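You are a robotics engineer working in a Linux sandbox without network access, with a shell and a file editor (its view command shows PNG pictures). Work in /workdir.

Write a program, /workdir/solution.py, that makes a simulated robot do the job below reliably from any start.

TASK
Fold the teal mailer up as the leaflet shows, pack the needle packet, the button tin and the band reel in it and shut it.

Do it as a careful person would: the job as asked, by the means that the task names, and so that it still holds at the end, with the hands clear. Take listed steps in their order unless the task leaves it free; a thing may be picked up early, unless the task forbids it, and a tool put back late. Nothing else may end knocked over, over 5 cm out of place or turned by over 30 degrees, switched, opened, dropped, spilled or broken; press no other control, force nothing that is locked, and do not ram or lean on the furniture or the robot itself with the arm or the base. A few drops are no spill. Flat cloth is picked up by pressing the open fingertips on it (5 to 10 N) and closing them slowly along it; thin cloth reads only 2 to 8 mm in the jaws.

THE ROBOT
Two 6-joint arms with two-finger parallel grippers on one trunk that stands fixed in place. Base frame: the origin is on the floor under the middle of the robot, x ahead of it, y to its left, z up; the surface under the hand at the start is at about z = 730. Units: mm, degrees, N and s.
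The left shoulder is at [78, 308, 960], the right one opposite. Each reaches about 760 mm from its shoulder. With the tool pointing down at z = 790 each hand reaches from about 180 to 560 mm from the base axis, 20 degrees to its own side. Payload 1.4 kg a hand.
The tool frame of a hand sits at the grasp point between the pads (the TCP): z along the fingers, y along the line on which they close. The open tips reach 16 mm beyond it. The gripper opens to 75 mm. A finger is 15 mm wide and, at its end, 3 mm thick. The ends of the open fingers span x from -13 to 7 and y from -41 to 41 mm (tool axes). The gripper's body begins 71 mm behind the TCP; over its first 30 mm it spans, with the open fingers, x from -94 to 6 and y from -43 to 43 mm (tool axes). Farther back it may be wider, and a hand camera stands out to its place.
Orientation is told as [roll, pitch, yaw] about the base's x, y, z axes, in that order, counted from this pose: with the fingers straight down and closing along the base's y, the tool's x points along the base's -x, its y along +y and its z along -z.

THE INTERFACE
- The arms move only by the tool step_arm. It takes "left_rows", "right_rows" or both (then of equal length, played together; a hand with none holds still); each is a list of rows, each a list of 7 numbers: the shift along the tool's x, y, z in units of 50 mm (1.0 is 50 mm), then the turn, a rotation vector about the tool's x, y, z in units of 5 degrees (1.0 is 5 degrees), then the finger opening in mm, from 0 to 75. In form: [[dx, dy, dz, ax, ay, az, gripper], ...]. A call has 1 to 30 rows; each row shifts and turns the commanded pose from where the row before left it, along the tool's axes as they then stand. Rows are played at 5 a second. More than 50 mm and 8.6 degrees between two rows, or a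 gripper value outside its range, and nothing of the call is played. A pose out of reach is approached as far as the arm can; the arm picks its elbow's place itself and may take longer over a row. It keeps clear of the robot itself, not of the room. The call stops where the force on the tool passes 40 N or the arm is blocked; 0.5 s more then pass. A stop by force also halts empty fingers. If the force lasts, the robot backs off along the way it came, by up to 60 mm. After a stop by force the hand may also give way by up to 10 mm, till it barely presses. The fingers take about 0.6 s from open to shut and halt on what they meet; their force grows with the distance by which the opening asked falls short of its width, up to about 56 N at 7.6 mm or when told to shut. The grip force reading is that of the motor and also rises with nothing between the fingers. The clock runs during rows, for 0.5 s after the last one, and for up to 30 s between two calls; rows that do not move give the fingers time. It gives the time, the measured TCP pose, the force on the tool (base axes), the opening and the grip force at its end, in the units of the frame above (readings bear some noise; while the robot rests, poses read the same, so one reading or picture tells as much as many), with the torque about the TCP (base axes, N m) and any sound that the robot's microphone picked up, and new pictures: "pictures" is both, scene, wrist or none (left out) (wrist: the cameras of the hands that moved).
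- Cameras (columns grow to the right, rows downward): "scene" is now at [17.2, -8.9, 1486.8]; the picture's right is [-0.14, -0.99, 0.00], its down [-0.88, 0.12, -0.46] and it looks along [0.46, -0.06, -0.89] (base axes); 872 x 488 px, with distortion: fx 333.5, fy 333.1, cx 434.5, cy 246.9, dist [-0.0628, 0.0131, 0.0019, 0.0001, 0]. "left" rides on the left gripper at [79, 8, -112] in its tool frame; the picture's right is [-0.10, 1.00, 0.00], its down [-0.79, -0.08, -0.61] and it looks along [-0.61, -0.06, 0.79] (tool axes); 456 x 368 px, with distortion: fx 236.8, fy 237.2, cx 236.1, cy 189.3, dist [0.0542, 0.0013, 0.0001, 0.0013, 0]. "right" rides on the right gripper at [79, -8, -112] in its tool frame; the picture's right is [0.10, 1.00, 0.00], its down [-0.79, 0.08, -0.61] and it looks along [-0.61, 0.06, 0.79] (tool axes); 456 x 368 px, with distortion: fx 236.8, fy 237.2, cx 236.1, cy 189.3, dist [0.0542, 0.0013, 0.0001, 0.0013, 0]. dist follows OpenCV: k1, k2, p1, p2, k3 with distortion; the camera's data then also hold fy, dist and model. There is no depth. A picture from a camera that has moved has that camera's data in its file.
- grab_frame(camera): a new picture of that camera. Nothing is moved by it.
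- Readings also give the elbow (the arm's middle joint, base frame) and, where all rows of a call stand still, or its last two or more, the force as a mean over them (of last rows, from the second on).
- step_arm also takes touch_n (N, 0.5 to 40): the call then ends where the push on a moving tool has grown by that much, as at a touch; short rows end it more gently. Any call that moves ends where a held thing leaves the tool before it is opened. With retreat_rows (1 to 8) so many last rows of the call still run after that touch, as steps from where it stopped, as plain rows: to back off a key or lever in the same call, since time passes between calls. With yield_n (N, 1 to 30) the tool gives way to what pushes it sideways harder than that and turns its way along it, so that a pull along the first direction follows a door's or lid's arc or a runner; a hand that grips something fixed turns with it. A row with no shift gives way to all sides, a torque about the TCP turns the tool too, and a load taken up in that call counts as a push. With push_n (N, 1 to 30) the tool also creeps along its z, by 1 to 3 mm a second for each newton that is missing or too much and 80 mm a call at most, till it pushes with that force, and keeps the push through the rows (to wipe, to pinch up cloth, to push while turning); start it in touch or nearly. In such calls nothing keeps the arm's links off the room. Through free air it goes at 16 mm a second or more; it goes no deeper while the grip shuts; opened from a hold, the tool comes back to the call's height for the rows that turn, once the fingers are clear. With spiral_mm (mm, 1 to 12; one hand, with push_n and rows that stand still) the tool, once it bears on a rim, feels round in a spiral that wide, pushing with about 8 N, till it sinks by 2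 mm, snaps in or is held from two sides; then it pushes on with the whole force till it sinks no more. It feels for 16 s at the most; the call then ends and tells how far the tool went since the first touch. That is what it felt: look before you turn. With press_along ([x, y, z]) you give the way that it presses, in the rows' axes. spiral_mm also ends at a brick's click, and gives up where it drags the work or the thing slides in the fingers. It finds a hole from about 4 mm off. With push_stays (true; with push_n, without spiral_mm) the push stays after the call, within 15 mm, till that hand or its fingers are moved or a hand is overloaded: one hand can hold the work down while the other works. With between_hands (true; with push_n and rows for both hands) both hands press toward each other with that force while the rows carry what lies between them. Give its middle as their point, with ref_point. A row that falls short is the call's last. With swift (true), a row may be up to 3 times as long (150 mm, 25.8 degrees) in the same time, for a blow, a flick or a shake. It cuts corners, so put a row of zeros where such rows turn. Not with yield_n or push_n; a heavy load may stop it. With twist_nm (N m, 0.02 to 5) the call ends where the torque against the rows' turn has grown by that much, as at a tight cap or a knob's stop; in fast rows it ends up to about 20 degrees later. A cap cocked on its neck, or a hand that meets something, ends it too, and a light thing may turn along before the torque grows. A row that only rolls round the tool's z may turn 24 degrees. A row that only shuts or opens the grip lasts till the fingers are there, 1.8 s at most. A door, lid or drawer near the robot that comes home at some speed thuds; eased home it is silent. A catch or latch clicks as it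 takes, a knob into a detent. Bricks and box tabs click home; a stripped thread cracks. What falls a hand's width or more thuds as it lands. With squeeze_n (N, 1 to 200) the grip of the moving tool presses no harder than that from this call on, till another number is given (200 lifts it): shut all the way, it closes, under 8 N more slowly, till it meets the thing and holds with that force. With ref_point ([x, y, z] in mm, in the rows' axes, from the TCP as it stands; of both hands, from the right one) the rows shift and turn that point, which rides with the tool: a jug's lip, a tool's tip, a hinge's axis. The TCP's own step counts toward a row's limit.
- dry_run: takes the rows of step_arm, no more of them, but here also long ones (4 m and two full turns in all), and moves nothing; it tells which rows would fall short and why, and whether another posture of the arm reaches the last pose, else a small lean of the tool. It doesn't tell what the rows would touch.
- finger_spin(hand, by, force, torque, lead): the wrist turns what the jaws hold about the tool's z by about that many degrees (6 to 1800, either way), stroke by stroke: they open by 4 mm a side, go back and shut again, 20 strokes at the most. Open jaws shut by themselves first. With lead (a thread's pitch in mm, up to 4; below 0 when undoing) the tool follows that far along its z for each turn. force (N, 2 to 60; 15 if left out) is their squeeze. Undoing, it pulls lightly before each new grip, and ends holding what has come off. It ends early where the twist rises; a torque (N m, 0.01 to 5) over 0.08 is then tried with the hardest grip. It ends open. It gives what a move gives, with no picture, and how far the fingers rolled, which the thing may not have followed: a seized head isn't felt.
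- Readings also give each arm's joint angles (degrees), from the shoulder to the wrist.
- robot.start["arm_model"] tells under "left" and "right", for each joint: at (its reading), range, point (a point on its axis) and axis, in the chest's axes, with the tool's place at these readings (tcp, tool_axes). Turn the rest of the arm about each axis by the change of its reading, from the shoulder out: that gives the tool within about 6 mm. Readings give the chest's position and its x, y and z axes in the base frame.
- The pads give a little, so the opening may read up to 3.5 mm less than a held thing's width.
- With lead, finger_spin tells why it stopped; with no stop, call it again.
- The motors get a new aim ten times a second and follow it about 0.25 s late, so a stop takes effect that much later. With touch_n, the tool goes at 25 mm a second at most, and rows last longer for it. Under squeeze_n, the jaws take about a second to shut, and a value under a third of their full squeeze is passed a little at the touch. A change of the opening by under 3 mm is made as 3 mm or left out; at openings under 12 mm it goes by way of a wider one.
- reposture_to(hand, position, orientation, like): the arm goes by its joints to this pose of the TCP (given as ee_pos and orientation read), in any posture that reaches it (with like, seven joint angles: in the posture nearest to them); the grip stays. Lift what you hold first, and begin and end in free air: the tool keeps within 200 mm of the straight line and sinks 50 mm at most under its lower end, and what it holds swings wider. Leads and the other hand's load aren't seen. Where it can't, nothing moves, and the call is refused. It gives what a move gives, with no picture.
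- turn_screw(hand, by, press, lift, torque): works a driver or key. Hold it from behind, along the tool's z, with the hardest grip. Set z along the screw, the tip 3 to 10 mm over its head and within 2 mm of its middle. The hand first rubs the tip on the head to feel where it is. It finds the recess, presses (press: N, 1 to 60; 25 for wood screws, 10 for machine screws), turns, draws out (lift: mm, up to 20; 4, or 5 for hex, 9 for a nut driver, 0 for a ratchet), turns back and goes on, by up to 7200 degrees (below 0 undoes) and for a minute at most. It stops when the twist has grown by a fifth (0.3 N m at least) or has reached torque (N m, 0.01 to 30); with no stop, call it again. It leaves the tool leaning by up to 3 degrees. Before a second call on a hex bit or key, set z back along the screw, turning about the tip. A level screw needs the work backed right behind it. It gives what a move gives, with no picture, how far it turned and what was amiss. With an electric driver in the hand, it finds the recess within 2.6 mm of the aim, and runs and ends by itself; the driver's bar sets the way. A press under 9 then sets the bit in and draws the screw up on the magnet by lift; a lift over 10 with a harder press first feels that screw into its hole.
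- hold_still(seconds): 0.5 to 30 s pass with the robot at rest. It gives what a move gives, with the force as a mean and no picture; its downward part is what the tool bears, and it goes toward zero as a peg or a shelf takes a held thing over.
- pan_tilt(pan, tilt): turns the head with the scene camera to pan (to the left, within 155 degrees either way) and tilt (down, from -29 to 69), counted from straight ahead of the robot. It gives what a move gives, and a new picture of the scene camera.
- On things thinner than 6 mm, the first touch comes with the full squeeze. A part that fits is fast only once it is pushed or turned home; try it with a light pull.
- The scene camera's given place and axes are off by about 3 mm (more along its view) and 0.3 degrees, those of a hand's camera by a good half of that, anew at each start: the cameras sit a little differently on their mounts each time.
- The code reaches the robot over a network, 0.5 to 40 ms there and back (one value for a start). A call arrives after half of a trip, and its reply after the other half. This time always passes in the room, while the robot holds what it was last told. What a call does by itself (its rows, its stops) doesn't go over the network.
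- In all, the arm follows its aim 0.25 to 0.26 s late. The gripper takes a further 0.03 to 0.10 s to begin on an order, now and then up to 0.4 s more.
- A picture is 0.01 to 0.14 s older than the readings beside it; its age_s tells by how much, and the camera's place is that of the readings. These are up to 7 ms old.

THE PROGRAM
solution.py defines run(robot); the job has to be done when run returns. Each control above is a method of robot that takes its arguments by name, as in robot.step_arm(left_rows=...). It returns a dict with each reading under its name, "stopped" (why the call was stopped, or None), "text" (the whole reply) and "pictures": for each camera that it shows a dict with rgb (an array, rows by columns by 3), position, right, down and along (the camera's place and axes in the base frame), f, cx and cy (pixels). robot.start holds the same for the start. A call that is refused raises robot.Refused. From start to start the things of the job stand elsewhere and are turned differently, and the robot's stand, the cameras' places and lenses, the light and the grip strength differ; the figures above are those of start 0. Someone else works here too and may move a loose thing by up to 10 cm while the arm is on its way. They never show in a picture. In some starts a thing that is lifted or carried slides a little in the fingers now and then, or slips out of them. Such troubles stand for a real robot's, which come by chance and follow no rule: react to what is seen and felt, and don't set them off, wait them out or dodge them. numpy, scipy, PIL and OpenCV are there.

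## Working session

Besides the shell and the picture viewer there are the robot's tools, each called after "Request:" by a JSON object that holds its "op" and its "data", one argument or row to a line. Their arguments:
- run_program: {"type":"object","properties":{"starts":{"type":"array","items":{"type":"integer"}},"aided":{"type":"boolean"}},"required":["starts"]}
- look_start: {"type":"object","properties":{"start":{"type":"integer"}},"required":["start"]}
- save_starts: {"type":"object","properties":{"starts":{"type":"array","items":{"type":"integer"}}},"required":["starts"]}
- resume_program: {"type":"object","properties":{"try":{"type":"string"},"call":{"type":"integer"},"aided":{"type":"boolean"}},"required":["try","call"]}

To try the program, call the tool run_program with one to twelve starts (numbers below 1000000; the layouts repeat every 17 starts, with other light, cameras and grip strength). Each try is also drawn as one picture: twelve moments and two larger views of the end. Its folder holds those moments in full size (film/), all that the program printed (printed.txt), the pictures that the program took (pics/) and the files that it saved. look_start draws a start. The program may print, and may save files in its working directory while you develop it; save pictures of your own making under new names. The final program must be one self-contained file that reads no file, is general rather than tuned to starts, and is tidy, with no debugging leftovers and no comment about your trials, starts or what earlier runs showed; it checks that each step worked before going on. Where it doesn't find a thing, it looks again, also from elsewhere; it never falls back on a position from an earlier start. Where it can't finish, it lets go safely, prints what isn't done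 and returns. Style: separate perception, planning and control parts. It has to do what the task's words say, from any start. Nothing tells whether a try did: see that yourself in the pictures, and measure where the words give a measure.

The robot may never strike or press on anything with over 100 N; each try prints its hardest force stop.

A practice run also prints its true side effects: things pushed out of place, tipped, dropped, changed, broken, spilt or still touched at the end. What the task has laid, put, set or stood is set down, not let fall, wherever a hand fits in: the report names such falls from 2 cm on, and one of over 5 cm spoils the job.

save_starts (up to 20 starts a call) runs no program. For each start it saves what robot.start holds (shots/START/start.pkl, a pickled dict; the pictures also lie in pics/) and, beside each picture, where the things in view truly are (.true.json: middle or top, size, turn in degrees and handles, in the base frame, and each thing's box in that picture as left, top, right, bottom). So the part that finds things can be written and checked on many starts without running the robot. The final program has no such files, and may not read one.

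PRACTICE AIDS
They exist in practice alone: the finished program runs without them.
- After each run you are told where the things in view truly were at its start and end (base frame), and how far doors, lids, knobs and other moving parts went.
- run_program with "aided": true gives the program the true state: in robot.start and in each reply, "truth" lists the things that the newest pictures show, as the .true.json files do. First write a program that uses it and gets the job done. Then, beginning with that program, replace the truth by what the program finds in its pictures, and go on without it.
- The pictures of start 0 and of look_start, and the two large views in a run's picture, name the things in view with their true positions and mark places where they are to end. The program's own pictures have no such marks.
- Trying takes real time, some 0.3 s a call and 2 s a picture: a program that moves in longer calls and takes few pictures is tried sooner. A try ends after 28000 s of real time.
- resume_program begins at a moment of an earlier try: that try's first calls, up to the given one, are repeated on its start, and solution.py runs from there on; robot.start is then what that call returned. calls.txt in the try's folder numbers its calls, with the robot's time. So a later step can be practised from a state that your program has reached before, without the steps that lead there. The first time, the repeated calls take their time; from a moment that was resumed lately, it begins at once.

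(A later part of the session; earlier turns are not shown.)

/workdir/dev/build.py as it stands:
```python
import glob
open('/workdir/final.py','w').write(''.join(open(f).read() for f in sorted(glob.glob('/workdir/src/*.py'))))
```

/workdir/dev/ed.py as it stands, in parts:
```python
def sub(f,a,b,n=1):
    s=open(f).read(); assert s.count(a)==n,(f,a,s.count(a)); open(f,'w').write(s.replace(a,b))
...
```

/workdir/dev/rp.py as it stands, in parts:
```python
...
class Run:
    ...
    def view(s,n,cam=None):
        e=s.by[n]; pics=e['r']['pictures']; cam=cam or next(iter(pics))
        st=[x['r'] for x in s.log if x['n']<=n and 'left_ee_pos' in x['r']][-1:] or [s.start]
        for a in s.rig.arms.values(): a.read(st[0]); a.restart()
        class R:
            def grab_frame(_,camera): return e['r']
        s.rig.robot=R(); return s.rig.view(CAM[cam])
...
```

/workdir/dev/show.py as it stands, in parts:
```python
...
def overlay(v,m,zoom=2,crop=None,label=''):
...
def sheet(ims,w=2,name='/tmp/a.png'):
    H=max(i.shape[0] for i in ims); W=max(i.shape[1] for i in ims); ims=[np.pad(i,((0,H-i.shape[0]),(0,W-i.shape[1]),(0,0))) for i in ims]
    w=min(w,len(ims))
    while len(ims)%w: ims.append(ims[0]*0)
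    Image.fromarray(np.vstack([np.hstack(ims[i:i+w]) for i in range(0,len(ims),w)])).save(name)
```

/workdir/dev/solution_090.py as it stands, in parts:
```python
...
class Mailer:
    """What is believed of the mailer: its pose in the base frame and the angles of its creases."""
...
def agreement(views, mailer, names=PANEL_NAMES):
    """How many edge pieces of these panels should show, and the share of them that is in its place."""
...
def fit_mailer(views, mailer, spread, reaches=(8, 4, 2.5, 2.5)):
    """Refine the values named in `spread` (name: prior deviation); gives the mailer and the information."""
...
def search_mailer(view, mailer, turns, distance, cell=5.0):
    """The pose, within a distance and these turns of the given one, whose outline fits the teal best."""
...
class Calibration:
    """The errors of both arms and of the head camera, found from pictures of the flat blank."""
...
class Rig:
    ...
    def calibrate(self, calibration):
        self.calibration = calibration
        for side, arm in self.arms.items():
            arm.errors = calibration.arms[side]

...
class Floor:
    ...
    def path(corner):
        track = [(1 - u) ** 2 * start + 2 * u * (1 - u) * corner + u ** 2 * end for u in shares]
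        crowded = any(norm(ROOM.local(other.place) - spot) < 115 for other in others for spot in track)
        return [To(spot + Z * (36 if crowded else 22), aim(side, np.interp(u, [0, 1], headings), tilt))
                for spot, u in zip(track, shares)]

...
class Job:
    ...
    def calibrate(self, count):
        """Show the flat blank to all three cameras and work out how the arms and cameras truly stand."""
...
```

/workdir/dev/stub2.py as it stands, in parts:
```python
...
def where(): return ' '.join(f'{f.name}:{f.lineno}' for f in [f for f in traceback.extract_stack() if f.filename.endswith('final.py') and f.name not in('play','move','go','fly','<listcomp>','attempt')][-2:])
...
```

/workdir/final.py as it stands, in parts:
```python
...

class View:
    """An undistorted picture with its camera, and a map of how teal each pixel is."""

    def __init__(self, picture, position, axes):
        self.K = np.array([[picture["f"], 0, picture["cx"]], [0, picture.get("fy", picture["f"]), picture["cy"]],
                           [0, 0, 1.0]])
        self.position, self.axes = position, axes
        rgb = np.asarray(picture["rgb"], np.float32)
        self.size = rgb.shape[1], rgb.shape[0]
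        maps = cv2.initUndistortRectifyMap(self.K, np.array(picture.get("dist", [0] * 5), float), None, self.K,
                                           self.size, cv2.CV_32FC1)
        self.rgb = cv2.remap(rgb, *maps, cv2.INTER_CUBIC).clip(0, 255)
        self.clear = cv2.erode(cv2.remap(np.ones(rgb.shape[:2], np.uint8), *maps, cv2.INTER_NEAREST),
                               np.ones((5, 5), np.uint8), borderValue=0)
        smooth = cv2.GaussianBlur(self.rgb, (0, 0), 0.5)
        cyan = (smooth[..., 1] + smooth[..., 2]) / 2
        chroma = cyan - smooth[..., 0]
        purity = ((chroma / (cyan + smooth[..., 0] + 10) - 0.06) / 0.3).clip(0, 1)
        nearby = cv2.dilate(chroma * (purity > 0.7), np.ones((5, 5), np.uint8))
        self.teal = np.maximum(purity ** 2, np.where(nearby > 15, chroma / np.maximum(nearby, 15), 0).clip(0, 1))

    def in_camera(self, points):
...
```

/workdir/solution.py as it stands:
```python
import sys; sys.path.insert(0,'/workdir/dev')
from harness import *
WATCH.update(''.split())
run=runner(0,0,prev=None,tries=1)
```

Request:
{"op": "run_program", "data": {
  "starts": [309,231],
  "aided": true
}}

```text
start 309: the program ran to its end; ended at 101 s after 50 calls; force stops 0; side effects: none; picture: runs/091_start309/film.png
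truly, at the start (base frame, mm): teal mailer middle [383.0, 81.0, 731.0], turned -59.0 degrees; needle packet middle [554.0, -309.0, 738.0], turned -90.0 degrees; teal mailer inside top [387.0, 83.0, 733.0], turned -59.0 degrees; button tin middle [416.0, 369.0, 738.0], turned 20.0 degrees; band reel middle [426.0, -190.0, 738.0], turned 31.0 degrees; teal mailer left outer wall middle [320.0, 189.0, 731.0], turned to -0.0 degrees (shut 90.0, open 0.0); teal mailer left back ear middle [398.0, 222.0, 731.0], turned to 0.0 degrees (shut 90.0, open 0.0); teal mailer left wall top middle [302.0, 218.0, 731.0], turned to 0.0 degrees (shut 90.0, open 0.0); teal mailer left inner wall middle [284.0, 248.0, 731.0], turned to 0.0 degrees (shut 90.0, open 0.0); teal mailer left front ear middle [253.0, 136.0, 731.0], turned to -0.0 degrees (shut 90.0, open 0.0); teal mailer back wall middle [457.0, 125.0, 731.0], turned to -0.0 degrees (shut 90.0, open 0.0); teal mailer front wall middle [310.0, 38.0, 731.0], turned to 0.0 degrees (shut 90.0, open 0.0); teal mailer left lid wing middle [476.0, 258.0, 731.0], turned to 0.0 degrees (shut 90.0, open 0.0); teal mailer lid middle [529.0, 168.0, 731.0], turned to -0.0 degrees (shut 90.0, open 0.0); teal mailer right back ear middle [514.0, 26.0, 731.0], turned to 0.0 degrees (shut 90.0, open 0.0); teal mailer right outer wall middle [447.0, -26.0, 731.0], turned to -0.0 degrees (shut 90.0, open 0.0)
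truly, at the end (base frame, mm): teal mailer middle [383.0, 81.0, 731.0], turned -59.0 degrees; needle packet middle [554.0, -309.0, 738.0], turned -90.0 degrees; teal mailer inside top [387.0, 83.0, 733.0], turned -59.0 degrees; button tin middle [416.0, 369.0, 738.0], turned 20.0 degrees; band reel middle [426.0, -190.0, 738.0], turned 31.0 degrees; frame riser middle [315.0, 566.0, 737.0], turned 90.0 degrees; wing nut middle [385.0, 566.0, 739.0], turned 16.0 degrees; teal mailer left inner wall middle [284.0, 248.0, 731.0], turned to 0.0 degrees (shut 90.0, open 0.0); teal mailer left wall top middle [302.0, 218.0, 731.0], turned to 0.0 degrees (shut 90.0, open 0.0); teal mailer left back ear middle [398.0, 222.0, 731.0], turned to 0.0 degrees (shut 90.0, open 0.0); teal mailer left lid wing middle [476.0, 258.0, 731.0], turned to 0.0 degrees (shut 90.0, open 0.0); teal mailer left outer wall middle [320.0, 189.0, 731.0], turned to -0.0 degrees (shut 90.0, open 0.0); frame riser middle [315.0, 624.0, 737.0], turned 90.0 degrees; wing nut middle [385.0, 624.0, 739.0], turned 4.0 degrees; frame riser middle [315.0, 682.0, 737.0], turned 90.0 degrees; teal mailer left front ear middle [253.0, 136.0, 731.0], turned to -0.0 degrees (shut 90.0, open 0.0)
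truly, parts that move: teal mailer left outer wall turns from 90 (shut) to 0 (open) degrees: -0 at the start, -0 to -0 on the way, -0 at the end; teal mailer left back ear turns from 90 (shut) to 0 (open) degrees: 0 at the start, 0 to 0 on the way, 0 at the end; teal mailer left wall top turns from 90 (shut) to 0 (open) degrees: 0 at the start, 0 to 0 on the way, 0 at the end; teal mailer left inner wall turns from 90 (shut) to 0 (open) degrees: 0 at the start, 0 to 0 on the way, 0 at the end; teal mailer left front ear turns from 90 (shut) to 0 (open) degrees: -0 at the start, -0 to -0 on the way, -0 at the end; teal mailer back wall turns from 90 (shut) to 0 (open) degrees: -0 at the start, -0 to -0 on the way, -0 at the end; teal mailer front wall turns from 90 (shut) to 0 (open) degrees: 0 at the start, 0 to 0 on the way, 0 at the end; teal mailer left lid wing turns from 90 (shut) to 0 (open) degrees: 0 at the start, 0 to 0 on the way, 0 at the end
too few pictures show the blank well; giving up

start 231: the program ran to its end; ended at 104 s after 46 calls; force stops 0; side effects: none; picture: runs/091_start231/film.png
truly, at the start (base frame, mm): teal mailer middle [476.0, 118.0, 731.0], turned 164.0 degrees; needle packet middle [458.0, -315.0, 738.0], turned 7.0 degrees; teal mailer inside top [474.0, 114.0, 733.0], turned 164.0 degrees; button tin middle [353.0, 334.0, 738.0], turned -50.0 degrees; band reel middle [359.0, -248.0, 738.0], turned 102.0 degrees; teal mailer tuck flap middle [408.0, -123.0, 731.0], turned to -0.0 degrees (shut 90.0, open 0.0); teal mailer lid middle [430.0, -45.0, 731.0], turned to -0.0 degrees (shut 90.0, open 0.0); teal mailer right lid wing middle [328.0, -17.0, 731.0], turned to 0.0 degrees (shut 90.0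, open 0.0); teal mailer left lid wing middle [531.0, -74.0, 731.0], turned to 0.0 degrees (shut 90.0, open 0.0); teal mailer right inner wall middle [289.0, 170.0, 731.0], turned to -0.0 degrees (shut 90.0, open 0.0); teal mailer right wall top middle [322.0, 161.0, 731.0], turned to -0.0 degrees (shut 90.0, open 0.0); teal mailer right outer wall middle [355.0, 152.0, 731.0], turned to -0.0 degrees (shut 90.0, open 0.0); teal mailer back wall middle [452.0, 35.0, 731.0], turned to -0.0 degrees (shut 90.0, open 0.0); teal mailer right back ear middle [343.0, 68.0, 731.0], turned to 0.0 degrees (shut 90.0, open 0.0); teal mailer right front ear middle [389.0, 229.0, 731.0], turned to -0.0 degrees (shut 90.0, open 0.0); teal mailer left back ear middle [562.0, 6.0, 731.0], turned to 0.0 degrees (shut 90.0, open 0.0)
truly, at the end (base frame, mm): teal mailer middle [476.0, 118.0, 731.0], turned 164.0 degrees; needle packet middle [458.0, -315.0, 738.0], turned 7.0 degrees; teal mailer inside top [474.0, 114.0, 733.0], turned 164.0 degrees; button tin middle [353.0, 334.0, 738.0], turned -50.0 degrees; band reel middle [359.0, -248.0, 738.0], turned 102.0 degrees; frame riser middle [365.0, 566.0, 737.0], turned 90.0 degrees; teal mailer right front ear middle [389.0, 229.0, 731.0], turned to -0.0 degrees (shut 90.0, open 0.0); wing nut middle [435.0, 566.0, 739.0], turned 16.0 degrees; frame riser middle [365.0, 624.0, 737.0], turned 90.0 degrees; teal mailer right inner wall middle [289.0, 170.0, 731.0], turned to -0.0 degrees (shut 90.0, open 0.0); wing nut middle [435.0, 624.0, 739.0], turned 4.0 degrees; teal mailer right wall top middle [322.0, 161.0, 731.0], turned to -0.0 degrees (shut 90.0, open 0.0); teal mailer right outer wall middle [355.0, 152.0, 731.0],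 turned to -0.0 degrees (shut 90.0, open 0.0); teal mailer front wall middle [499.0, 200.0, 731.0], turned to 0.0 degrees (shut 90.0, open 0.0); frame riser middle [365.0, 682.0, 737.0], turned 90.0 degrees; teal mailer tuck flap middle [408.0, -123.0, 731.0], turned to -0.0 degrees (shut 90.0, open 0.0)
truly, parts that move: teal mailer tuck flap turns from 90 (shut) to 0 (open) degrees: -0 at the start, -0 to -0 on the way, -0 at the end; teal mailer lid turns from 90 (shut) to 0 (open) degrees: -0 at the start, -0 to -0 on the way, -0 at the end; teal mailer right lid wing turns from 90 (shut) to 0 (open) degrees: 0 at the start, 0 to 0 on the way, 0 at the end; teal mailer left lid wing turns from 90 (shut) to 0 (open) degrees: 0 at the start, 0 to 0 on the way, 0 at the end; teal mailer right inner wall turns from 90 (shut) to 0 (open) degrees: -0 at the start, -0 to -0 on the way, -0 at the end; teal mailer right wall top turns from 90 (shut) to 0 (open) degrees: -0 at the start, -0 to -0 on the way, -0 at the end; teal mailer right outer wall turns from 90 (shut) to 0 (open) degrees: -0 at the start, -0 to -0 on the way, -0 at the end; teal mailer back wall turns from 90 (shut) to 0 (open) degrees: -0 at the start, -0 to -0 on the way, -0 at the end
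```

```bash
cd /workdir; cp dev/solution_090.py solution.py; cat dev/show.py; cat > dev/sight.py <<'E'
import sys; sys.path.insert(0,'/workdir/dev')
from rp import *
r=Run(sys.argv[1])
last=int(sys.argv[2]) if len(sys.argv)>2 else 60
ims=[]
for e in r.log:
    if e['call']=='grab_frame' and e['n']<=last:
        r.rig.calibrate(Calibration(r.rig.calibration.chains))
        v=r.view(e['n']); blank=Mailer(**e['mailer'])
        spread = {"x": 30, "y": 30, "z": 30, "roll": 6, "pitch": 6, "yaw": 6}
        fits=[fit_mailer([v],g,spread,(16, 8, 4, 2.5, 2.5, 2.5)) for g in (blank, search_mailer(v, blank, range(-6, 7, 3), 60))]
        print(e['n'],list(e['r']['pictures']),e['where'][-30:],[(agreement([v],f[0])[0],round(agreement([v],f[0])[1],2)) for f in fits],[np.array([f[0][k] for k in spread]) for f in fits][:1])
E
python3 dev/sight.py 091_start309; python3 dev/sight.py 091_start231
```

```text
import sys; sys.path.insert(0,'/workdir')
from final import *
from PIL import Image
def overlay(v,m,zoom=2,crop=None,label=''):
    ed=Edges(v,m,2.5); im=(255*(v.rgb/255)**.7).astype(np.uint8); im[v.clear==0]=im[v.clear==0]//2+[60,0,0]
    im=cv2.resize(im,None,fx=zoom,fy=zoom,interpolation=cv2.INTER_CUBIC)
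    px=v.pixels(place_pieces(panels_in_camera(v,m),ed.flat))
    for p,e,f,s in zip(px,ed.expected,ed.found,ed.shift):
        if e: cv2.circle(im,tuple(int(round(c)) for c in (p+.5)*zoom-.5),1+(zoom>2),(255,0,0) if not f else (0,255,0) if abs(s)<1.2 else (255,255,0),-1)
    if crop: im=im[crop[1]*zoom:crop[3]*zoom,crop[0]*zoom:crop[2]*zoom].copy()
    cv2.putText(im,str(label),(4,20),0,.6,(255,255,0),2)
    return im
def sheet(ims,w=2,name='/tmp/a.png'):
    H=max(i.shape[0] for i in ims); W=max(i.shape[1] for i in ims); ims=[np.pad(i,((0,H-i.shape[0]),(0,W-i.shape[1]),(0,0))) for i in ims]
    w=min(w,len(ims))
    while len(ims)%w: ims.append(ims[0]*0)
    Image.fromarray(np.vstack([np.hstack(ims[i:i+w]) for i in range(0,len(ims),w)])).save(name)
5 ['scene'] survey:2131 find_blank:2120 [(363, np.float64(0.05)), (364, np.float64(0.13))] [array([375.7,  -2. , 764.9,  -1. ,   9.7, -82.1])]
7 ['scene'] survey:2132 calibrate:2137 [(363, np.float64(0.93)), (363, np.float64(0.93))] [array([387.2,  81.2, 729.6,   0.2,  -0.2, -59.5])]
9 ['left'] survey:2132 calibrate:2141 [(118, np.float64(0.74)), (117, np.float64(0.74))] [array([380.6,  81.9, 727.7,   0.6,   0.6, -60.3])]
11 ['left'] survey:2132 calibrate:2141 [(134, np.float64(0.61)), (134, np.float64(0.61))] [array([381.8,  81.8, 728.1,   0.7,   0.4, -60.3])]
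13 ['left'] survey:2132 calibrate:2141 [(183, np.float64(0.77)), (182, np.float64(0.78))] [array([382. ,  79.8, 729.4,   0.6,   0.5, -60.3])]
15 ['left'] survey:2132 calibrate:2141 [(99, np.float64(0.84)), (99, np.float64(0.84))] [array([382. ,  82.4, 729.7,   1.5,   0.4, -60.1])]
17 ['left'] survey:2132 calibrate:2141 [(175, np.float64(0.78)), (175, np.float64(0.78))] [array([383.5,  81.4, 723.8,   0.7,   0.5, -59.9])]
19 ['left'] survey:2132 calibrate:2141 [(201, np.float64(0.71)), (201, np.float64(0.71))] [array([385.4,  82.8, 728.8,   0.4,   0.1, -59.9])]
21 ['left'] survey:2132 calibrate:2141 [(214, np.float64(0.72)), (214, np.float64(0.72))] [array([386.1,  83.7, 727.4,   0.7,   0. , -59.4])]
23 ['left'] survey:2132 calibrate:2141 [(172, np.float64(0.67)), (175, np.float64(0.66))] [array([383.3,  82.5, 729.8,   0.2,   0. , -60.5])]
26 ['right'] survey:2132 calibrate:2141 [(154, np.float64(0.73)), (150, np.float64(0.79))] [array([384.7,  91.2, 726. ,   4. ,  -0.6, -58.2])]
28 ['right'] survey:2132 calibrate:2141 [(181, np.float64(0.82)), (181, np.float64(0.82))] [array([391.2,  91.6, 727.6,   2.8,  -1.3, -58.5])]
30 ['right'] survey:2132 calibrate:2141 [(198, np.float64(0.57)), (200, np.float64(0.5))] [array([379.5,  93.4, 739. ,   2.9,   0.3, -58.2])]
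33 ['right'] survey:2132 calibrate:2141 [(129, np.float64(0.64)), (121, np.float64(0.44))] [array([386.3,  87. , 731.2,   2.7,  -0.9, -57.8])]
35 ['right'] survey:2132 calibrate:2141 [(184, np.float64(0.65)), (185, np.float64(0.64))] [array([381.2,  92.1, 731.6,   2.6,  -0.3, -57.8])]
37 ['right'] survey:2132 calibrate:2141 [(115, np.float64(0.85)), (115, np.float64(0.84))] [array([383.7,  87.1, 725.7,   3. ,  -1.5, -59.1])]
39 ['right'] survey:2132 calibrate:2141 [(238, np.float64(0.52)), (240, np.float64(0.41))] [array([383.1,  89.4, 736.3,   3. ,   0. , -58.3])]
41 ['right'] survey:2132 calibrate:2141 [(137, np.float64(0.56)), (136, np.float64(0.54))] [array([380.4,  77.8, 754.1,   0.6,  -1.9, -59. ])]
43 ['scene'] survey:2132 calibrate:2143 [(363, np.float64(0.93)), (363, np.float64(0.93))] [array([387.2,  81. , 729.6,   0.2,  -0.2, -59.5])]
5 ['scene'] survey:2131 find_blank:2120 [(366, np.float64(0.1)), (364, np.float64(0.14))] [array([406.1,   8.4, 749.8,  -6.4,   9.9, -94.7])]
7 ['scene'] survey:2132 calibrate:2137 [(363, np.float64(0.96)), (363, np.float64(0.96))] [array([474.2, 116.6, 730.6,   0.4,   0.3, 164.4])]
9 ['left'] survey:2132 calibrate:2141 [(181, np.float64(0.76)), (181, np.float64(0.76))] [array([475.8, 115.3, 728.9,   0.5,   0.1, 163.9])]
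11 ['left'] survey:2132 calibrate:2141 [(81, np.float64(0.86)), (81, np.float64(0.86))] [array([474.2, 116.1, 731. ,   0.2,  -0. , 163.6])]
13 ['left'] survey:2132 calibrate:2141 [(213, np.float64(0.86)), (213, np.float64(0.86))] [array([475.2, 117.4, 730.5,  -0.1,  -0.2, 163.5])]
16 ['left'] survey:2132 calibrate:2141 [(170, np.float64(0.88)), (170, np.float64(0.88))] [array([474.7, 115.4, 734.6,   0.7,   1. , 164.1])]
18 ['left'] survey:2132 calibrate:2141 [(82, np.float64(0.94)), (82, np.float64(0.96))] [array([474.3, 117.3, 726. ,   1.5,  -0.1, 163.7])]
20 ['left'] survey:2132 calibrate:2141 [(244, np.float64(0.79)), (244, np.float64(0.79))] [array([474.2, 120.1, 725.5,   0.4,  -0.4, 163.7])]
23 ['left'] survey:2132 calibrate:2141 [(162, np.float64(0.83)), (162, np.float64(0.83))] [array([475. , 115.6, 731.2,   0.2,   0.6, 163.2])]
25 ['left'] survey:2132 calibrate:2141 [(208, np.float64(0.88)), (208, np.float64(0.88))] [array([472.6, 116.3, 729.1,   0.3,   0.5, 163.5])]
28 ['right'] survey:2132 calibrate:2141 [(290, np.float64(0.7)), (291, np.float64(0.7))] [array([466.2, 112.2, 725.2,   0.7,  -1.7, 165.8])]
30 ['right'] survey:2132 calibrate:2141 [(181, np.float64(0.73)), (181, np.float64(0.73))] [array([472.1, 111.4, 727.9,   1. ,  -1.6, 165.4])]
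32 ['right'] survey:2132 calibrate:2141 [(212, np.float64(0.64)), (212, np.float64(0.59))] [array([473.1, 110.8, 718.5,   2.1,  -0.6, 165.7])]
34 ['right'] survey:2132 calibrate:2141 [(225, np.float64(0.71)), (226, np.float64(0.7))] [array([474.8, 109.5, 721. ,   2.6,  -0.9, 165.3])]
37 ['right'] survey:2132 calibrate:2141 [(172, np.float64(0.76)), (171, np.float64(0.76))] [array([474.1, 115. , 732. ,   0.3,  -1.7, 164.7])]
39 ['right'] survey:2132 calibrate:2141 [(188, np.float64(0.71)), (188, np.float64(0.72))] [array([471.2, 114.1, 723.9,   1. ,  -0.9, 165.5])]
41 ['right'] survey:2132 calibrate:2141 [(156, np.float64(0.9)), (156, np.float64(0.89))] [array([470.9, 110.2, 722.1,   2.1,  -1.5, 165.6])]
43 ['right'] survey:2132 calibrate:2141 [(222, np.float64(0.66)), (206, np.float64(0.43))] [array([473.8, 113.4, 716.6,   1.9,  -0.8, 165.6])]
46 ['scene'] survey:2132 calibrate:2143 [(364, np.float64(0.95)), (364, np.float64(0.95))] [array([474.3, 116.6, 730.4,   0.4,   0.3, 164.4])]
```

```bash
cd /workdir; cat > dev/sight2.py <<'E'
import sys; sys.path.insert(0,'/workdir/dev')
from rp import *
r=Run(sys.argv[1]); ims=[]
for n in map(int,sys.argv[2:]):
    e=r.by[n]; r.rig.calibrate(Calibration(r.rig.calibration.chains))
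    v=r.view(n); blank=Mailer(**e['mailer'])
    spread = {"x": 30, "y": 30, "z": 30, "roll": 6, "pitch": 6, "yaw": 6}
    fits=[fit_mailer([v],g,spread,(16, 8, 4, 2.5, 2.5, 2.5)) for g in (blank, search_mailer(v, blank, range(-6, 7, 3), 60))]
    a=max(fits,key=lambda f:agreement([v],f[0])[1])[0]
    ims+= [overlay(v,a,2,label=n), cv2.resize(np.dstack([(v.teal*255).astype(np.uint8)]*3),None,fx=2,fy=2)]
sheet(ims)
E
python3 dev/sight2.py 091_start309 30 39
```

```text
(no output)
```

View /tmp/a.png

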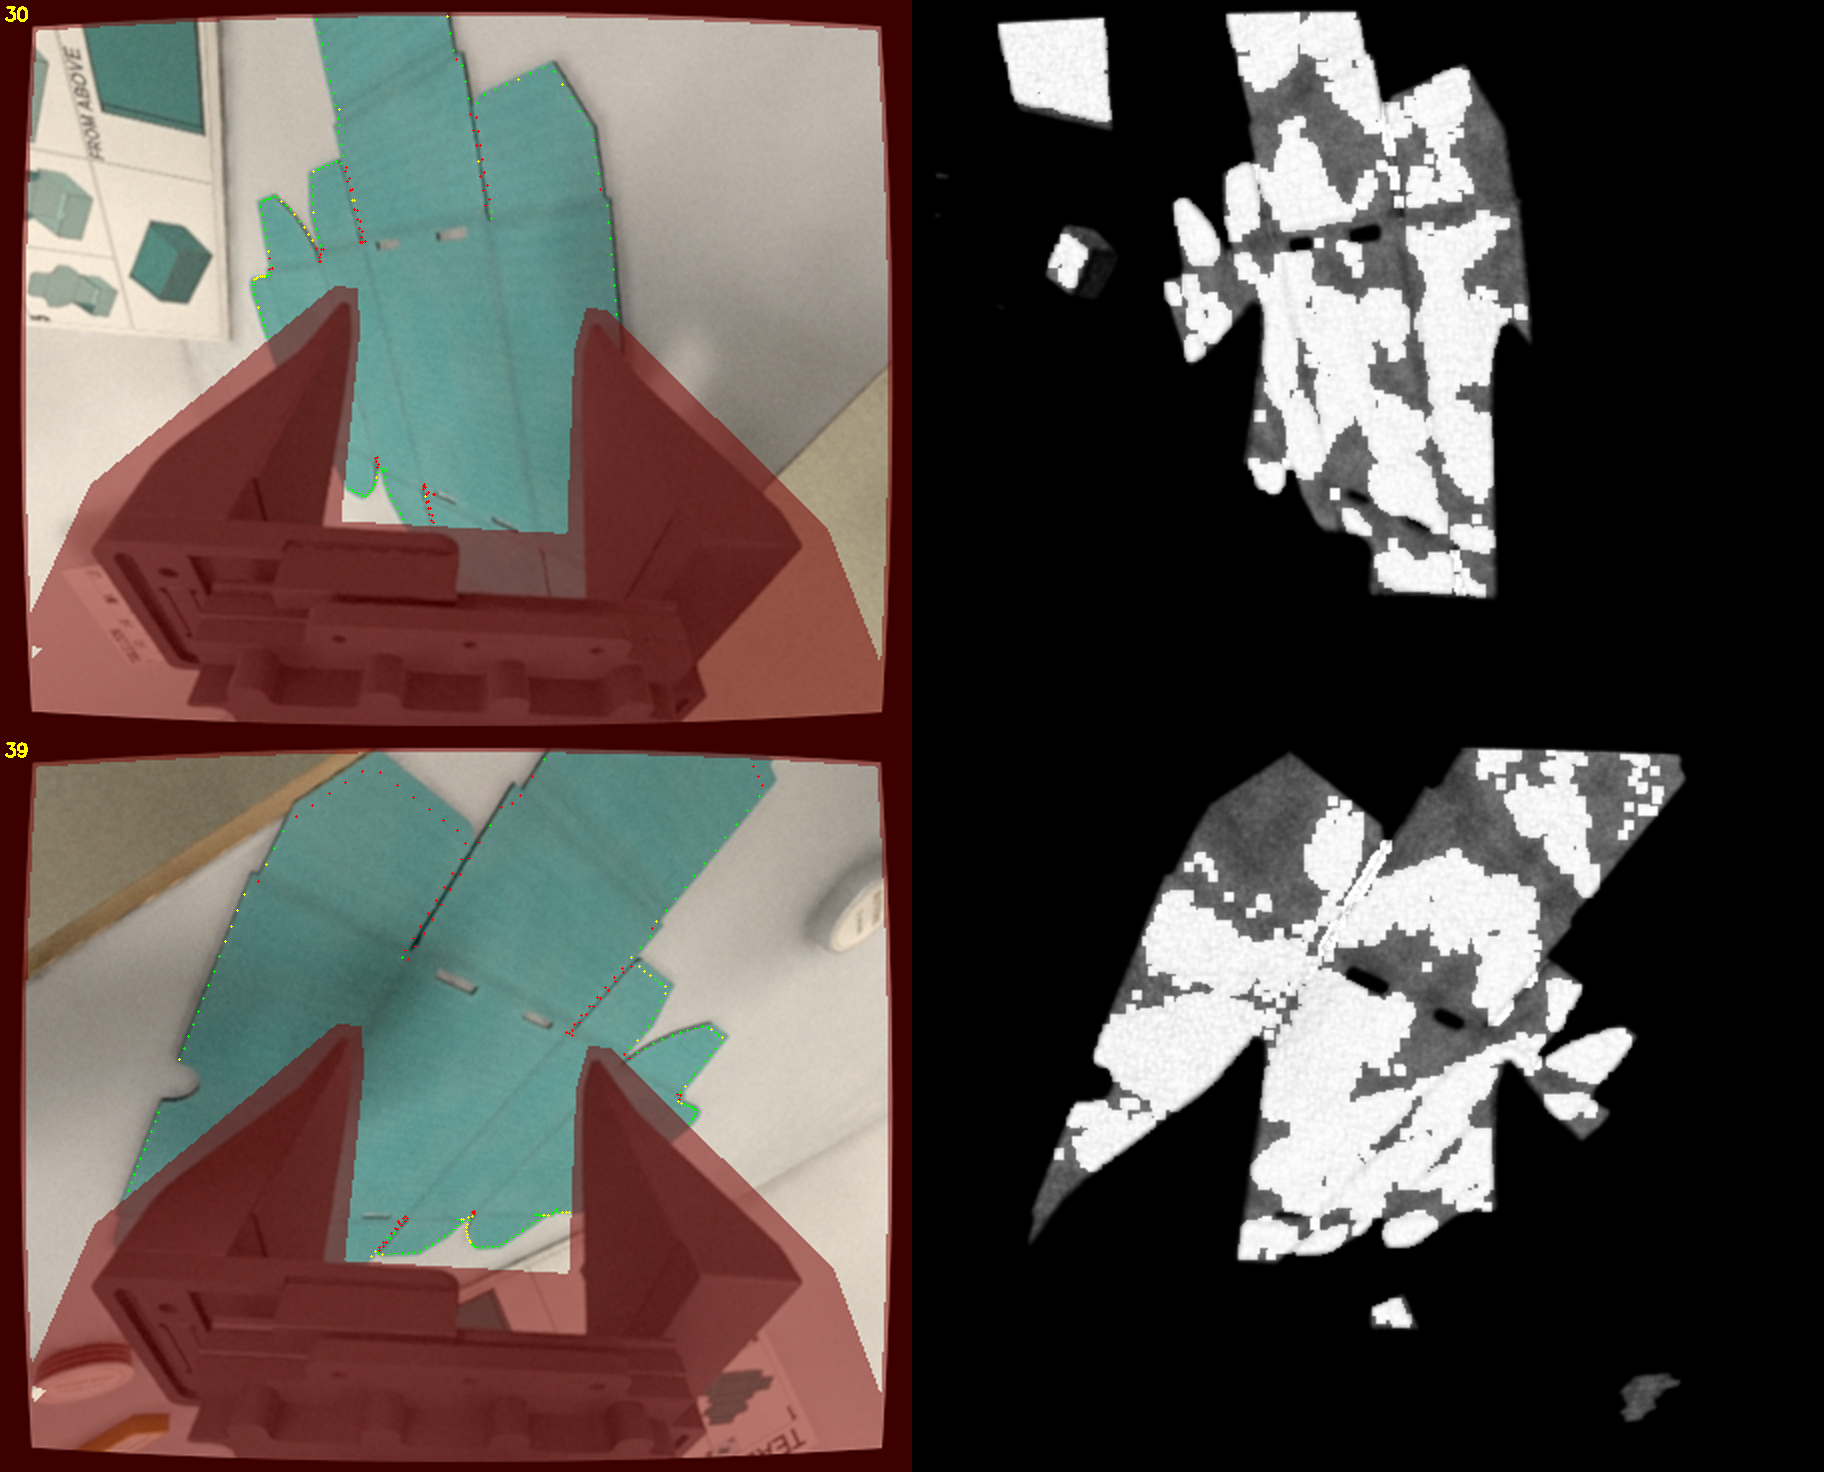

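```bash
cd /workdir; cat > dev/tealstat.py <<'E'
import glob,re,numpy as np,cv2,collections
from PIL import Image
best={}
for d in sorted(glob.glob('runs/*_start*')):
    s=int(d.split('start')[1]); n=len(glob.glob(d+'/pics/*_right.png'))
    if n>=8 and glob.glob(d+'/pics/000_scene.png'): best[s]=d
for s,d in sorted(best.items()):
    out=[]
    for cam in('scene','left','right'):
        fs=sorted(glob.glob(f'{d}/pics/*_{cam}.png'))[1:9]; T=[];B=[];V=[]
        for f in fs:
            im=cv2.GaussianBlur(np.asarray(Image.open(f).convert('RGB'),np.float32),(0,0),.5); cy=(im[...,1]+im[...,2])/2; ra=(cy-im[...,0])/(cy+im[...,0]+10)
            m=cv2.erode((ra>0.12).astype(np.uint8),np.ones((5,5),np.uint8))>0
            if m.sum()>500: T.append(np.median(ra[m])); V.append(np.median(cy[m]))
            b=(np.abs(ra)<0.12)&(cy>110); B.append(np.median(ra[b]))
        out.append(f"{cam[0]} teal {min(T):.2f}-{max(T):.2f} v{np.median(V):3.0f} bg {np.median(B):+.2f}" if T else '')
    print(s,' | '.join(out))
E
python3 dev/tealstat.py; grep -n "teal" src/*.py | grep -v "^src/b_perception"
```

```text
0 s teal 0.34-0.34 v102 bg +0.02 | l teal 0.31-0.32 v 88 bg -0.00 | r teal 0.32-0.33 v103 bg +0.00
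1 s teal 0.29-0.29 v122 bg -0.05 | l teal 0.28-0.29 v111 bg -0.04 | r teal 0.30-0.30 v102 bg -0.03
2 s teal 0.33-0.33 v113 bg +0.01 | l teal 0.32-0.33 v100 bg +0.00 | r teal 0.28-0.29 v 96 bg -0.04
3 s teal 0.33-0.33 v105 bg -0.01 | l teal 0.33-0.34 v 95 bg +0.01 | r teal 0.32-0.32 v108 bg -0.00
5 s teal 0.27-0.27 v147 bg -0.04 | l teal 0.30-0.31 v131 bg -0.01 | r teal 0.31-0.31 v171 bg -0.01
9 s teal 0.32-0.32 v110 bg -0.01 | l teal 0.31-0.31 v104 bg -0.01 | r teal 0.31-0.32 v106 bg -0.01
12 s teal 0.33-0.33 v116 bg -0.02 | l teal 0.34-0.35 v115 bg +0.02 | r teal 0.32-0.33 v124 bg -0.00
14 s teal 0.30-0.30 v 99 bg -0.04 | l teal 0.32-0.33 v108 bg -0.00 | r teal 0.30-0.31 v106 bg -0.03
21 s teal 0.32-0.32 v105 bg -0.01 | l teal 0.33-0.35 v104 bg +0.02 | r teal 0.30-0.31 v 99 bg -0.02
31 s teal 0.31-0.31 v 96 bg -0.03 | l teal 0.33-0.33 v104 bg +0.00 | r teal 0.32-0.33 v 97 bg +0.01
40 s teal 0.30-0.30 v119 bg -0.03 | l teal 0.29-0.30 v116 bg -0.02 | r teal 0.29-0.30 v120 bg -0.03
58 s teal 0.31-0.31 v106 bg -0.04 | l teal 0.33-0.34 v124 bg +0.02 | r teal 0.30-0.32 v117 bg -0.01
76 s teal 0.36-0.36 v123 bg +0.04 | l teal 0.33-0.34 v101 bg +0.01 | r teal 0.33-0.33 v141 bg +0.02
95 s teal 0.31-0.31 v108 bg -0.02 | l teal 0.31-0.32 v123 bg -0.00 | r teal 0.29-0.30 v 91 bg -0.03
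113 s teal 0.32-0.32 v106 bg -0.00 | l teal 0.29-0.30 v100 bg -0.02 | r teal 0.34-0.35 v113 bg +0.03
131 s teal 0.34-0.34 v 89 bg +0.01 | l teal 0.32-0.33 v127 bg +0.01 | r teal 0.30-0.31 v117 bg -0.02
149 s teal 0.30-0.30 v127 bg -0.03 | l teal 0.30-0.30 v122 bg -0.02 | r teal 0.31-0.31 v119 bg -0.01
168 s teal 0.34-0.34 v158 bg +0.01 | l teal 0.30-0.31 v152 bg -0.01 | r teal 0.33-0.34 v139 bg +0.01
186 s teal 0.28-0.28 v110 bg -0.04 | l teal 0.30-0.31 v 99 bg -0.02 | r teal 0.31-0.33 v102 bg -0.01
204 s teal 0.32-0.32 v112 bg +0.00 | l teal 0.30-0.31 v100 bg -0.02 | r teal 0.28-0.29 v 94 bg -0.04
205 s teal 0.33-0.33 v107 bg +0.00 | l teal 0.31-0.32 v102 bg -0.01 | r teal 0.30-0.31 v101 bg -0.01
206 s teal 0.28-0.28 v 96 bg -0.04 | l teal 0.29-0.30 v 96 bg -0.02 | r teal 0.28-0.30 v 77 bg -0.04
207 s teal 0.31-0.31 v115 bg -0.02 | l teal 0.31-0.32 v 84 bg -0.02 | r teal 0.33-0.34 v100 bg +0.01
209 s teal 0.36-0.36 v122 bg +0.02 | l teal 0.34-0.35 v123 bg +0.02 | r teal 0.36-0.37 v105 bg +0.04
211 s teal 0.34-0.34 v 93 bg +0.02 | l teal 0.31-0.31 v 86 bg -0.01 | r teal 0.30-0.31 v 86 bg -0.02
212 s teal 0.32-0.32 v143 bg +0.00 | l teal 0.30-0.31 v124 bg -0.01 | r teal 0.30-0.31 v132 bg -0.01
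213 s teal 0.34-0.34 v130 bg +0.03 | l teal 0.32-0.33 v 90 bg +0.00 | r teal 0.34-0.34 v100 bg +0.02
218 s teal 0.33-0.33 v 78 bg -0.03 | l teal 0.30-0.31 v 89 bg -0.04 | r teal 0.29-0.30 v 85 bg -0.04
219 s teal 0.30-0.30 v108 bg -0.02 | l teal 0.26-0.28 v 98 bg -0.05 | r teal 0.35-0.35 v111 bg +0.04
226 s teal 0.31-0.31 v104 bg -0.01 | l teal 0.27-0.29 v101 bg -0.04 | r teal 0.32-0.33 v116 bg +0.01
227 s teal 0.35-0.35 v 98 bg +0.00 | l teal 0.32-0.33 v 95 bg +0.01 | r teal 0.31-0.32 v 98 bg -0.01
231 s teal 0.31-0.31 v120 bg -0.04 | l teal 0.34-0.35 v107 bg -0.00 | r teal 0.32-0.33 v103 bg -0.01
242 s teal 0.31-0.31 v 88 bg -0.02 | l teal 0.28-0.30 v 85 bg -0.04 | r teal 0.31-0.32 v 93 bg -0.01
244 s teal 0.31-0.31 v119 bg -0.00 | l teal 0.29-0.30 v101 bg -0.03 | r teal 0.29-0.30 v117 bg -0.03
246 s teal 0.31-0.31 v128 bg -0.01 | l teal 0.31-0.32 v106 bg -0.01 | r teal 0.33-0.34 v119 bg +0.01
248 s teal 0.30-0.30 v 92 bg -0.04 | l teal 0.29-0.30 v 88 bg -0.04 | r teal 0.30-0.30 v 88 bg -0.03
249 s teal 0.31-0.31 v119 bg -0.01 | l teal 0.31-0.32 v108 bg -0.01 | r teal 0.29-0.31 v106 bg -0.02
250 s teal 0.35-0.35 v107 bg +0.01 | l teal 0.31-0.33 v 96 bg -0.01 | r teal 0.32-0.33 v111 bg +0.00
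251 s teal 0.32-0.32 v111 bg -0.03 | l teal 0.31-0.32 v109 bg -0.01 | r teal 0.33-0.34 v128 bg +0.01
254 s teal 0.33-0.33 v 96 bg -0.03 | l teal 0.32-0.33 v 88 bg -0.00 | r teal 0.31-0.32 v 95 bg -0.01
300 s teal 0.34-0.34 v107 bg -0.01 | l teal 0.31-0.32 v 99 bg -0.01 | r teal 0.31-0.31 v112 bg -0.03
301 s teal 0.29-0.29 v111 bg -0.04 | l teal 0.30-0.31 v112 bg -0.02 | r teal 0.30-0.31 v127 bg -0.02
302 s teal 0.32-0.32 v112 bg +0.00 | l teal 0.29-0.30 v114 bg -0.03 | r teal 0.30-0.31 v118 bg -0.01
303 s teal 0.33-0.33 v136 bg +0.01 | l teal 0.30-0.31 v115 bg -0.02 | r teal 0.31-0.32 v125 bg -0.00
304 s teal 0.34-0.34 v 82 bg -0.02 | l teal 0.27-0.28 v 88 bg -0.05 | r teal 0.32-0.33 v 90 bg -0.00
305 s teal 0.31-0.31 v141 bg -0.02 | l teal 0.32-0.33 v133 bg +0.00 | r teal 0.29-0.31 v132 bg -0.02
306 s teal 0.31-0.31 v142 bg -0.00 | l teal 0.31-0.32 v134 bg +0.00 | r teal 0.31-0.32 v128 bg -0.00
307 s teal 0.29-0.29 v 94 bg -0.03 | l teal 0.28-0.29 v 93 bg -0.04 | r teal 0.29-0.30 v 89 bg -0.03
308 s teal 0.32-0.32 v 93 bg -0.03 | l teal 0.32-0.33 v 89 bg -0.00 | r teal 0.30-0.31 v 88 bg -0.02
309 s teal 0.30-0.30 v103 bg -0.03 | l teal 0.27-0.28 v 98 bg -0.05 | r teal 0.26-0.27 v103 bg -0.05
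310 s teal 0.33-0.33 v117 bg +0.00 | l teal 0.30-0.31 v113 bg -0.01 | r teal 0.31-0.31 v113 bg -0.01
311 s teal 0.32-0.32 v118 bg -0.00 | l teal 0.33-0.34 v115 bg +0.01 | r teal 0.31-0.31 v118 bg -0.01
src/a_geometry.py:1:"""Fold the teal mailer, pack the three things into it and shut it.
src/b_things.py:48:    """On the plane of the things' tops: log colours relative to the table's, what is in sight, and what of it is not teal."""
src/b_things.py:49:    rgb, clear, teal = (view.from_above(image, TABLE + THING_HEIGHT, grid) for image in (view.rgb, view.clear, view.teal))
src/b_things.py:52:    rgb, bare = np.log(rgb + 10), (clear > 0.9) & (teal < 0.2)
src/b_things.py:132:    """How far ahead the leaflet stands: a little short of the nearest teal that is not the blank's."""
src/b_things.py:135:    other = (view.from_above(view.teal * view.clear, TABLE, grid) > 0.6) & (own < 0.1) & (np.abs(grid[1]) < 350)
```

```bash
cd /workdir; cat dev/ed.py; cp final.py dev/final_090.py; cd dev; python3 - <<'E'
from ed import *
sub(B,'''        smooth = cv2.GaussianBlur(self.rgb, (0, 0), 0.5)
        cyan = (smooth[..., 1] + smooth[..., 2]) / 2
        chroma = cyan - smooth[..., 0]
        purity = ((chroma / (cyan + smooth[..., 0] + 10) - 0.06) / 0.3).clip(0, 1)
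        nearby = cv2.dilate(chroma * (purity > 0.7), np.ones((5, 5), np.uint8))
        self.teal = np.maximum(purity ** 2, np.where(nearby > 15, chroma / np.maximum(nearby, 15), 0).clip(0, 1))
''','''        self.teal = teal_map(self.rgb)
''')
sub(B,'''class View:
''','''def teal_map(rgb):
    """How much of each pixel is teal card.  The camera's colour cast is taken from what is light and about grey."""
    smooth = cv2.GaussianBlur(rgb, (0, 0), 0.5)
    red, cyan = smooth[..., 0], smooth[..., 1:].mean(2)
    grey = (np.abs(cyan - red) < 0.22 * cyan) & (cyan > 100) & (smooth.max(2) < 245)
    if grey.mean() > 0.02:
        red = red * np.median(cyan[grey] / red[grey])
    chroma = cyan - red
    purity = ((chroma / (cyan + red + 10) - 0.06) / 0.3).clip(0, 1)
    nearby = cv2.dilate(chroma * (purity > 0.68), np.ones((5, 5), np.uint8))
    return np.maximum(purity ** 2, np.where(nearby > 15, chroma / np.maximum(nearby, 15), 0).clip(0, 1))


class View:
''')
E
cd ..; python3 dev/build.py; python3 dev/sight.py 091_start309; python3 dev/sight.py 091_start231; ls -d runs/08[4-9]*
```

```text
def sub(f,a,b,n=1):
    s=open(f).read(); assert s.count(a)==n,(f,a,s.count(a)); open(f,'w').write(s.replace(a,b))
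A,B,BT,BC,C,D,E_,F,G=[f'/workdir/src/{n}.py' for n in 'a_geometry b_perception b_things b_zcal c_control d_planning e_skills f_things g_job'.split()]
5 ['scene'] survey:2131 find_blank:2120 [(363, np.float64(0.05)), (364, np.float64(0.12))] [array([377.9,   4.5, 753.8,   2.6,   5. , -85.9])]
7 ['scene'] survey:2132 calibrate:2137 [(361, np.float64(0.95)), (361, np.float64(0.95))] [array([385.1,  80.5, 734. ,   0.2,  -0.3, -59.5])]
9 ['left'] survey:2132 calibrate:2141 [(115, np.float64(0.87)), (115, np.float64(0.9))] [array([380.8,  82.5, 728.7,   0.6,   0.3, -60.2])]
11 ['left'] survey:2132 calibrate:2141 [(129, np.float64(0.75)), (129, np.float64(0.75))] [array([382.4,  82.5, 730.3,   0.4,   0.2, -60.4])]
13 ['left'] survey:2132 calibrate:2141 [(180, np.float64(0.87)), (180, np.float64(0.87))] [array([381. ,  80.8, 733.6,   0.1,   0.1, -60.2])]
15 ['left'] survey:2132 calibrate:2141 [(95, np.float64(0.97)), (95, np.float64(0.97))] [array([381.6,  82.5, 730.6,   1. ,   0.2, -60.2])]
17 ['left'] survey:2132 calibrate:2141 [(174, np.float64(0.84)), (174, np.float64(0.83))] [array([382.2,  81.8, 725. ,   0.7,   0.2, -59.9])]
19 ['left'] survey:2132 calibrate:2141 [(202, np.float64(0.83)), (202, np.float64(0.84))] [array([384.4,  82.1, 729.4,   0.6,  -0.2, -60.1])]
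21 ['left'] survey:2132 calibrate:2141 [(214, np.float64(0.87)), (214, np.float64(0.87))] [array([385.3,  83.7, 728.7,   0.8,  -0. , -59.5])]
23 ['left'] survey:2132 calibrate:2141 [(173, np.float64(0.82)), (173, np.float64(0.83))] [array([383.1,  82. , 731.1,   0.2,   0.3, -60.4])]
26 ['right'] survey:2132 calibrate:2141 [(147, np.float64(0.93)), (147, np.float64(0.93))] [array([383.7,  88.8, 733.4,   3. ,  -0.5, -58.4])]
28 ['right'] survey:2132 calibrate:2141 [(180, np.float64(0.92)), (180, np.float64(0.92))] [array([391.8,  90.6, 729. ,   3. ,  -0.7, -58.4])]
30 ['right'] survey:2132 calibrate:2141 [(195, np.float64(0.69)), (195, np.float64(0.69))] [array([376.2,  91.4, 743.2,   2.6,   0.3, -58.4])]
33 ['right'] survey:2132 calibrate:2141 [(129, np.float64(0.7)), (129, np.float64(0.7))] [array([384.4,  86.5, 732.8,   3.1,  -0.9, -57.8])]
35 ['right'] survey:2132 calibrate:2141 [(181, np.float64(0.8)), (181, np.float64(0.79))] [array([379.6,  92.2, 733.7,   2.7,  -0.4, -58.1])]
37 ['right'] survey:2132 calibrate:2141 [(114, np.float64(0.95)), (114, np.float64(0.95))] [array([383.5,  87.2, 726.8,   3.2,  -1.6, -59. ])]
39 ['right'] survey:2132 calibrate:2141 [(236, np.float64(0.74)), (236, np.float64(0.74))] [array([379.4,  92.1, 739.3,   2.9,  -0.3, -58.6])]
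41 ['right'] survey:2132 calibrate:2141 [(142, np.float64(0.75)), (142, np.float64(0.75))] [array([381.6,  85.1, 745.4,   2.9,  -0.6, -59.2])]
43 ['scene'] survey:2132 calibrate:2143 [(360, np.float64(0.92)), (360, np.float64(0.92))] [array([385.3,  80.6, 733.5,   0.2,  -0.3, -59.5])]
5 ['scene'] survey:2131 find_blank:2120 [(371, np.float64(0.11)), (363, np.float64(0.13))] [array([403.5,   4. , 759.8,  -7.3,  12.1, -94. ])]
7 ['scene'] survey:2132 calibrate:2137 [(364, np.float64(0.93)), (364, np.float64(0.93))] [array([471.5, 116.2, 735.9,   0.3,   0.5, 164.4])]
9 ['left'] survey:2132 calibrate:2141 [(181, np.float64(0.77)), (181, np.float64(0.77))] [array([475.9, 115. , 728.4,   0.4,   0. , 163.8])]
11 ['left'] survey:2132 calibrate:2141 [(81, np.float64(0.86)), (81, np.float64(0.86))] [array([474. , 116.2, 731.1,   0.2,   0. , 163.6])]
13 ['left'] survey:2132 calibrate:2141 [(213, np.float64(0.86)), (213, np.float64(0.86))] [array([475.3, 117.5, 730.4,  -0.1,  -0.2, 163.6])]
16 ['left'] survey:2132 calibrate:2141 [(170, np.float64(0.86)), (170, np.float64(0.86))] [array([474.6, 115.3, 734.8,   0.7,   1.1, 164. ])]
18 ['left'] survey:2132 calibrate:2141 [(82, np.float64(0.94)), (82, np.float64(0.95))] [array([474.5, 117.3, 725.9,   1.5,  -0.2, 163.7])]
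20 ['left'] survey:2132 calibrate:2141 [(244, np.float64(0.8)), (244, np.float64(0.8))] [array([474.3, 120.2, 725. ,   0.5,  -0.5, 163.7])]
23 ['left'] survey:2132 calibrate:2141 [(163, np.float64(0.82)), (163, np.float64(0.82))] [array([475.1, 115.5, 731.3,   0.2,   0.6, 163.2])]
25 ['left'] survey:2132 calibrate:2141 [(208, np.float64(0.87)), (208, np.float64(0.87))] [array([472.6, 116.2, 729.2,   0.3,   0.4, 163.5])]
28 ['right'] survey:2132 calibrate:2141 [(291, np.float64(0.71)), (291, np.float64(0.71))] [array([466.2, 112.2, 725.2,   0.8,  -1.7, 165.8])]
30 ['right'] survey:2132 calibrate:2141 [(179, np.float64(0.72)), (179, np.float64(0.73))] [array([472.1, 111.4, 728.1,   0.9,  -1.6, 165.4])]
32 ['right'] survey:2132 calibrate:2141 [(210, np.float64(0.63)), (211, np.float64(0.64))] [array([473.1, 110.7, 719.2,   1.9,  -0.6, 165.7])]
34 ['right'] survey:2132 calibrate:2141 [(225, np.float64(0.68)), (225, np.float64(0.68))] [array([474.4, 109.3, 721.6,   2.5,  -0.9, 165.3])]
37 ['right'] survey:2132 calibrate:2141 [(171, np.float64(0.75)), (171, np.float64(0.76))] [array([474.1, 115.1, 731.7,   0.3,  -1.8, 164.7])]
39 ['right'] survey:2132 calibrate:2141 [(188, np.float64(0.71)), (188, np.float64(0.71))] [array([471.1, 114. , 724.1,   1. ,  -1. , 165.4])]
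41 ['right'] survey:2132 calibrate:2141 [(156, np.float64(0.88)), (156, np.float64(0.88))] [array([470.9, 110.2, 722.1,   2.1,  -1.5, 165.6])]
43 ['right'] survey:2132 calibrate:2141 [(219, np.float64(0.64)), (203, np.float64(0.44))] [array([474. , 113.3, 716.9,   1.8,  -0.6, 165.4])]
46 ['scene'] survey:2132 calibrate:2143 [(364, np.float64(0.94)), (364, np.float64(0.94))] [array([471.5, 116.2, 736. ,   0.3,   0.5, 164.4])]
runs/084_start226
runs/084_start227
runs/084_start231
runs/085_start226
runs/085_start227
runs/085_start231
runs/086_start226
runs/086_start227
runs/086_start231
runs/087_start242
runs/087_start244
runs/087_start246
runs/087_start248
runs/087_start249
runs/087_start250
runs/087_start251
runs/087_start254
runs/088_start249
runs/089_start249
```

```bash
cd /workdir; python3 dev/sight2.py 091_start231 32 43
```

```text
(no output)
```

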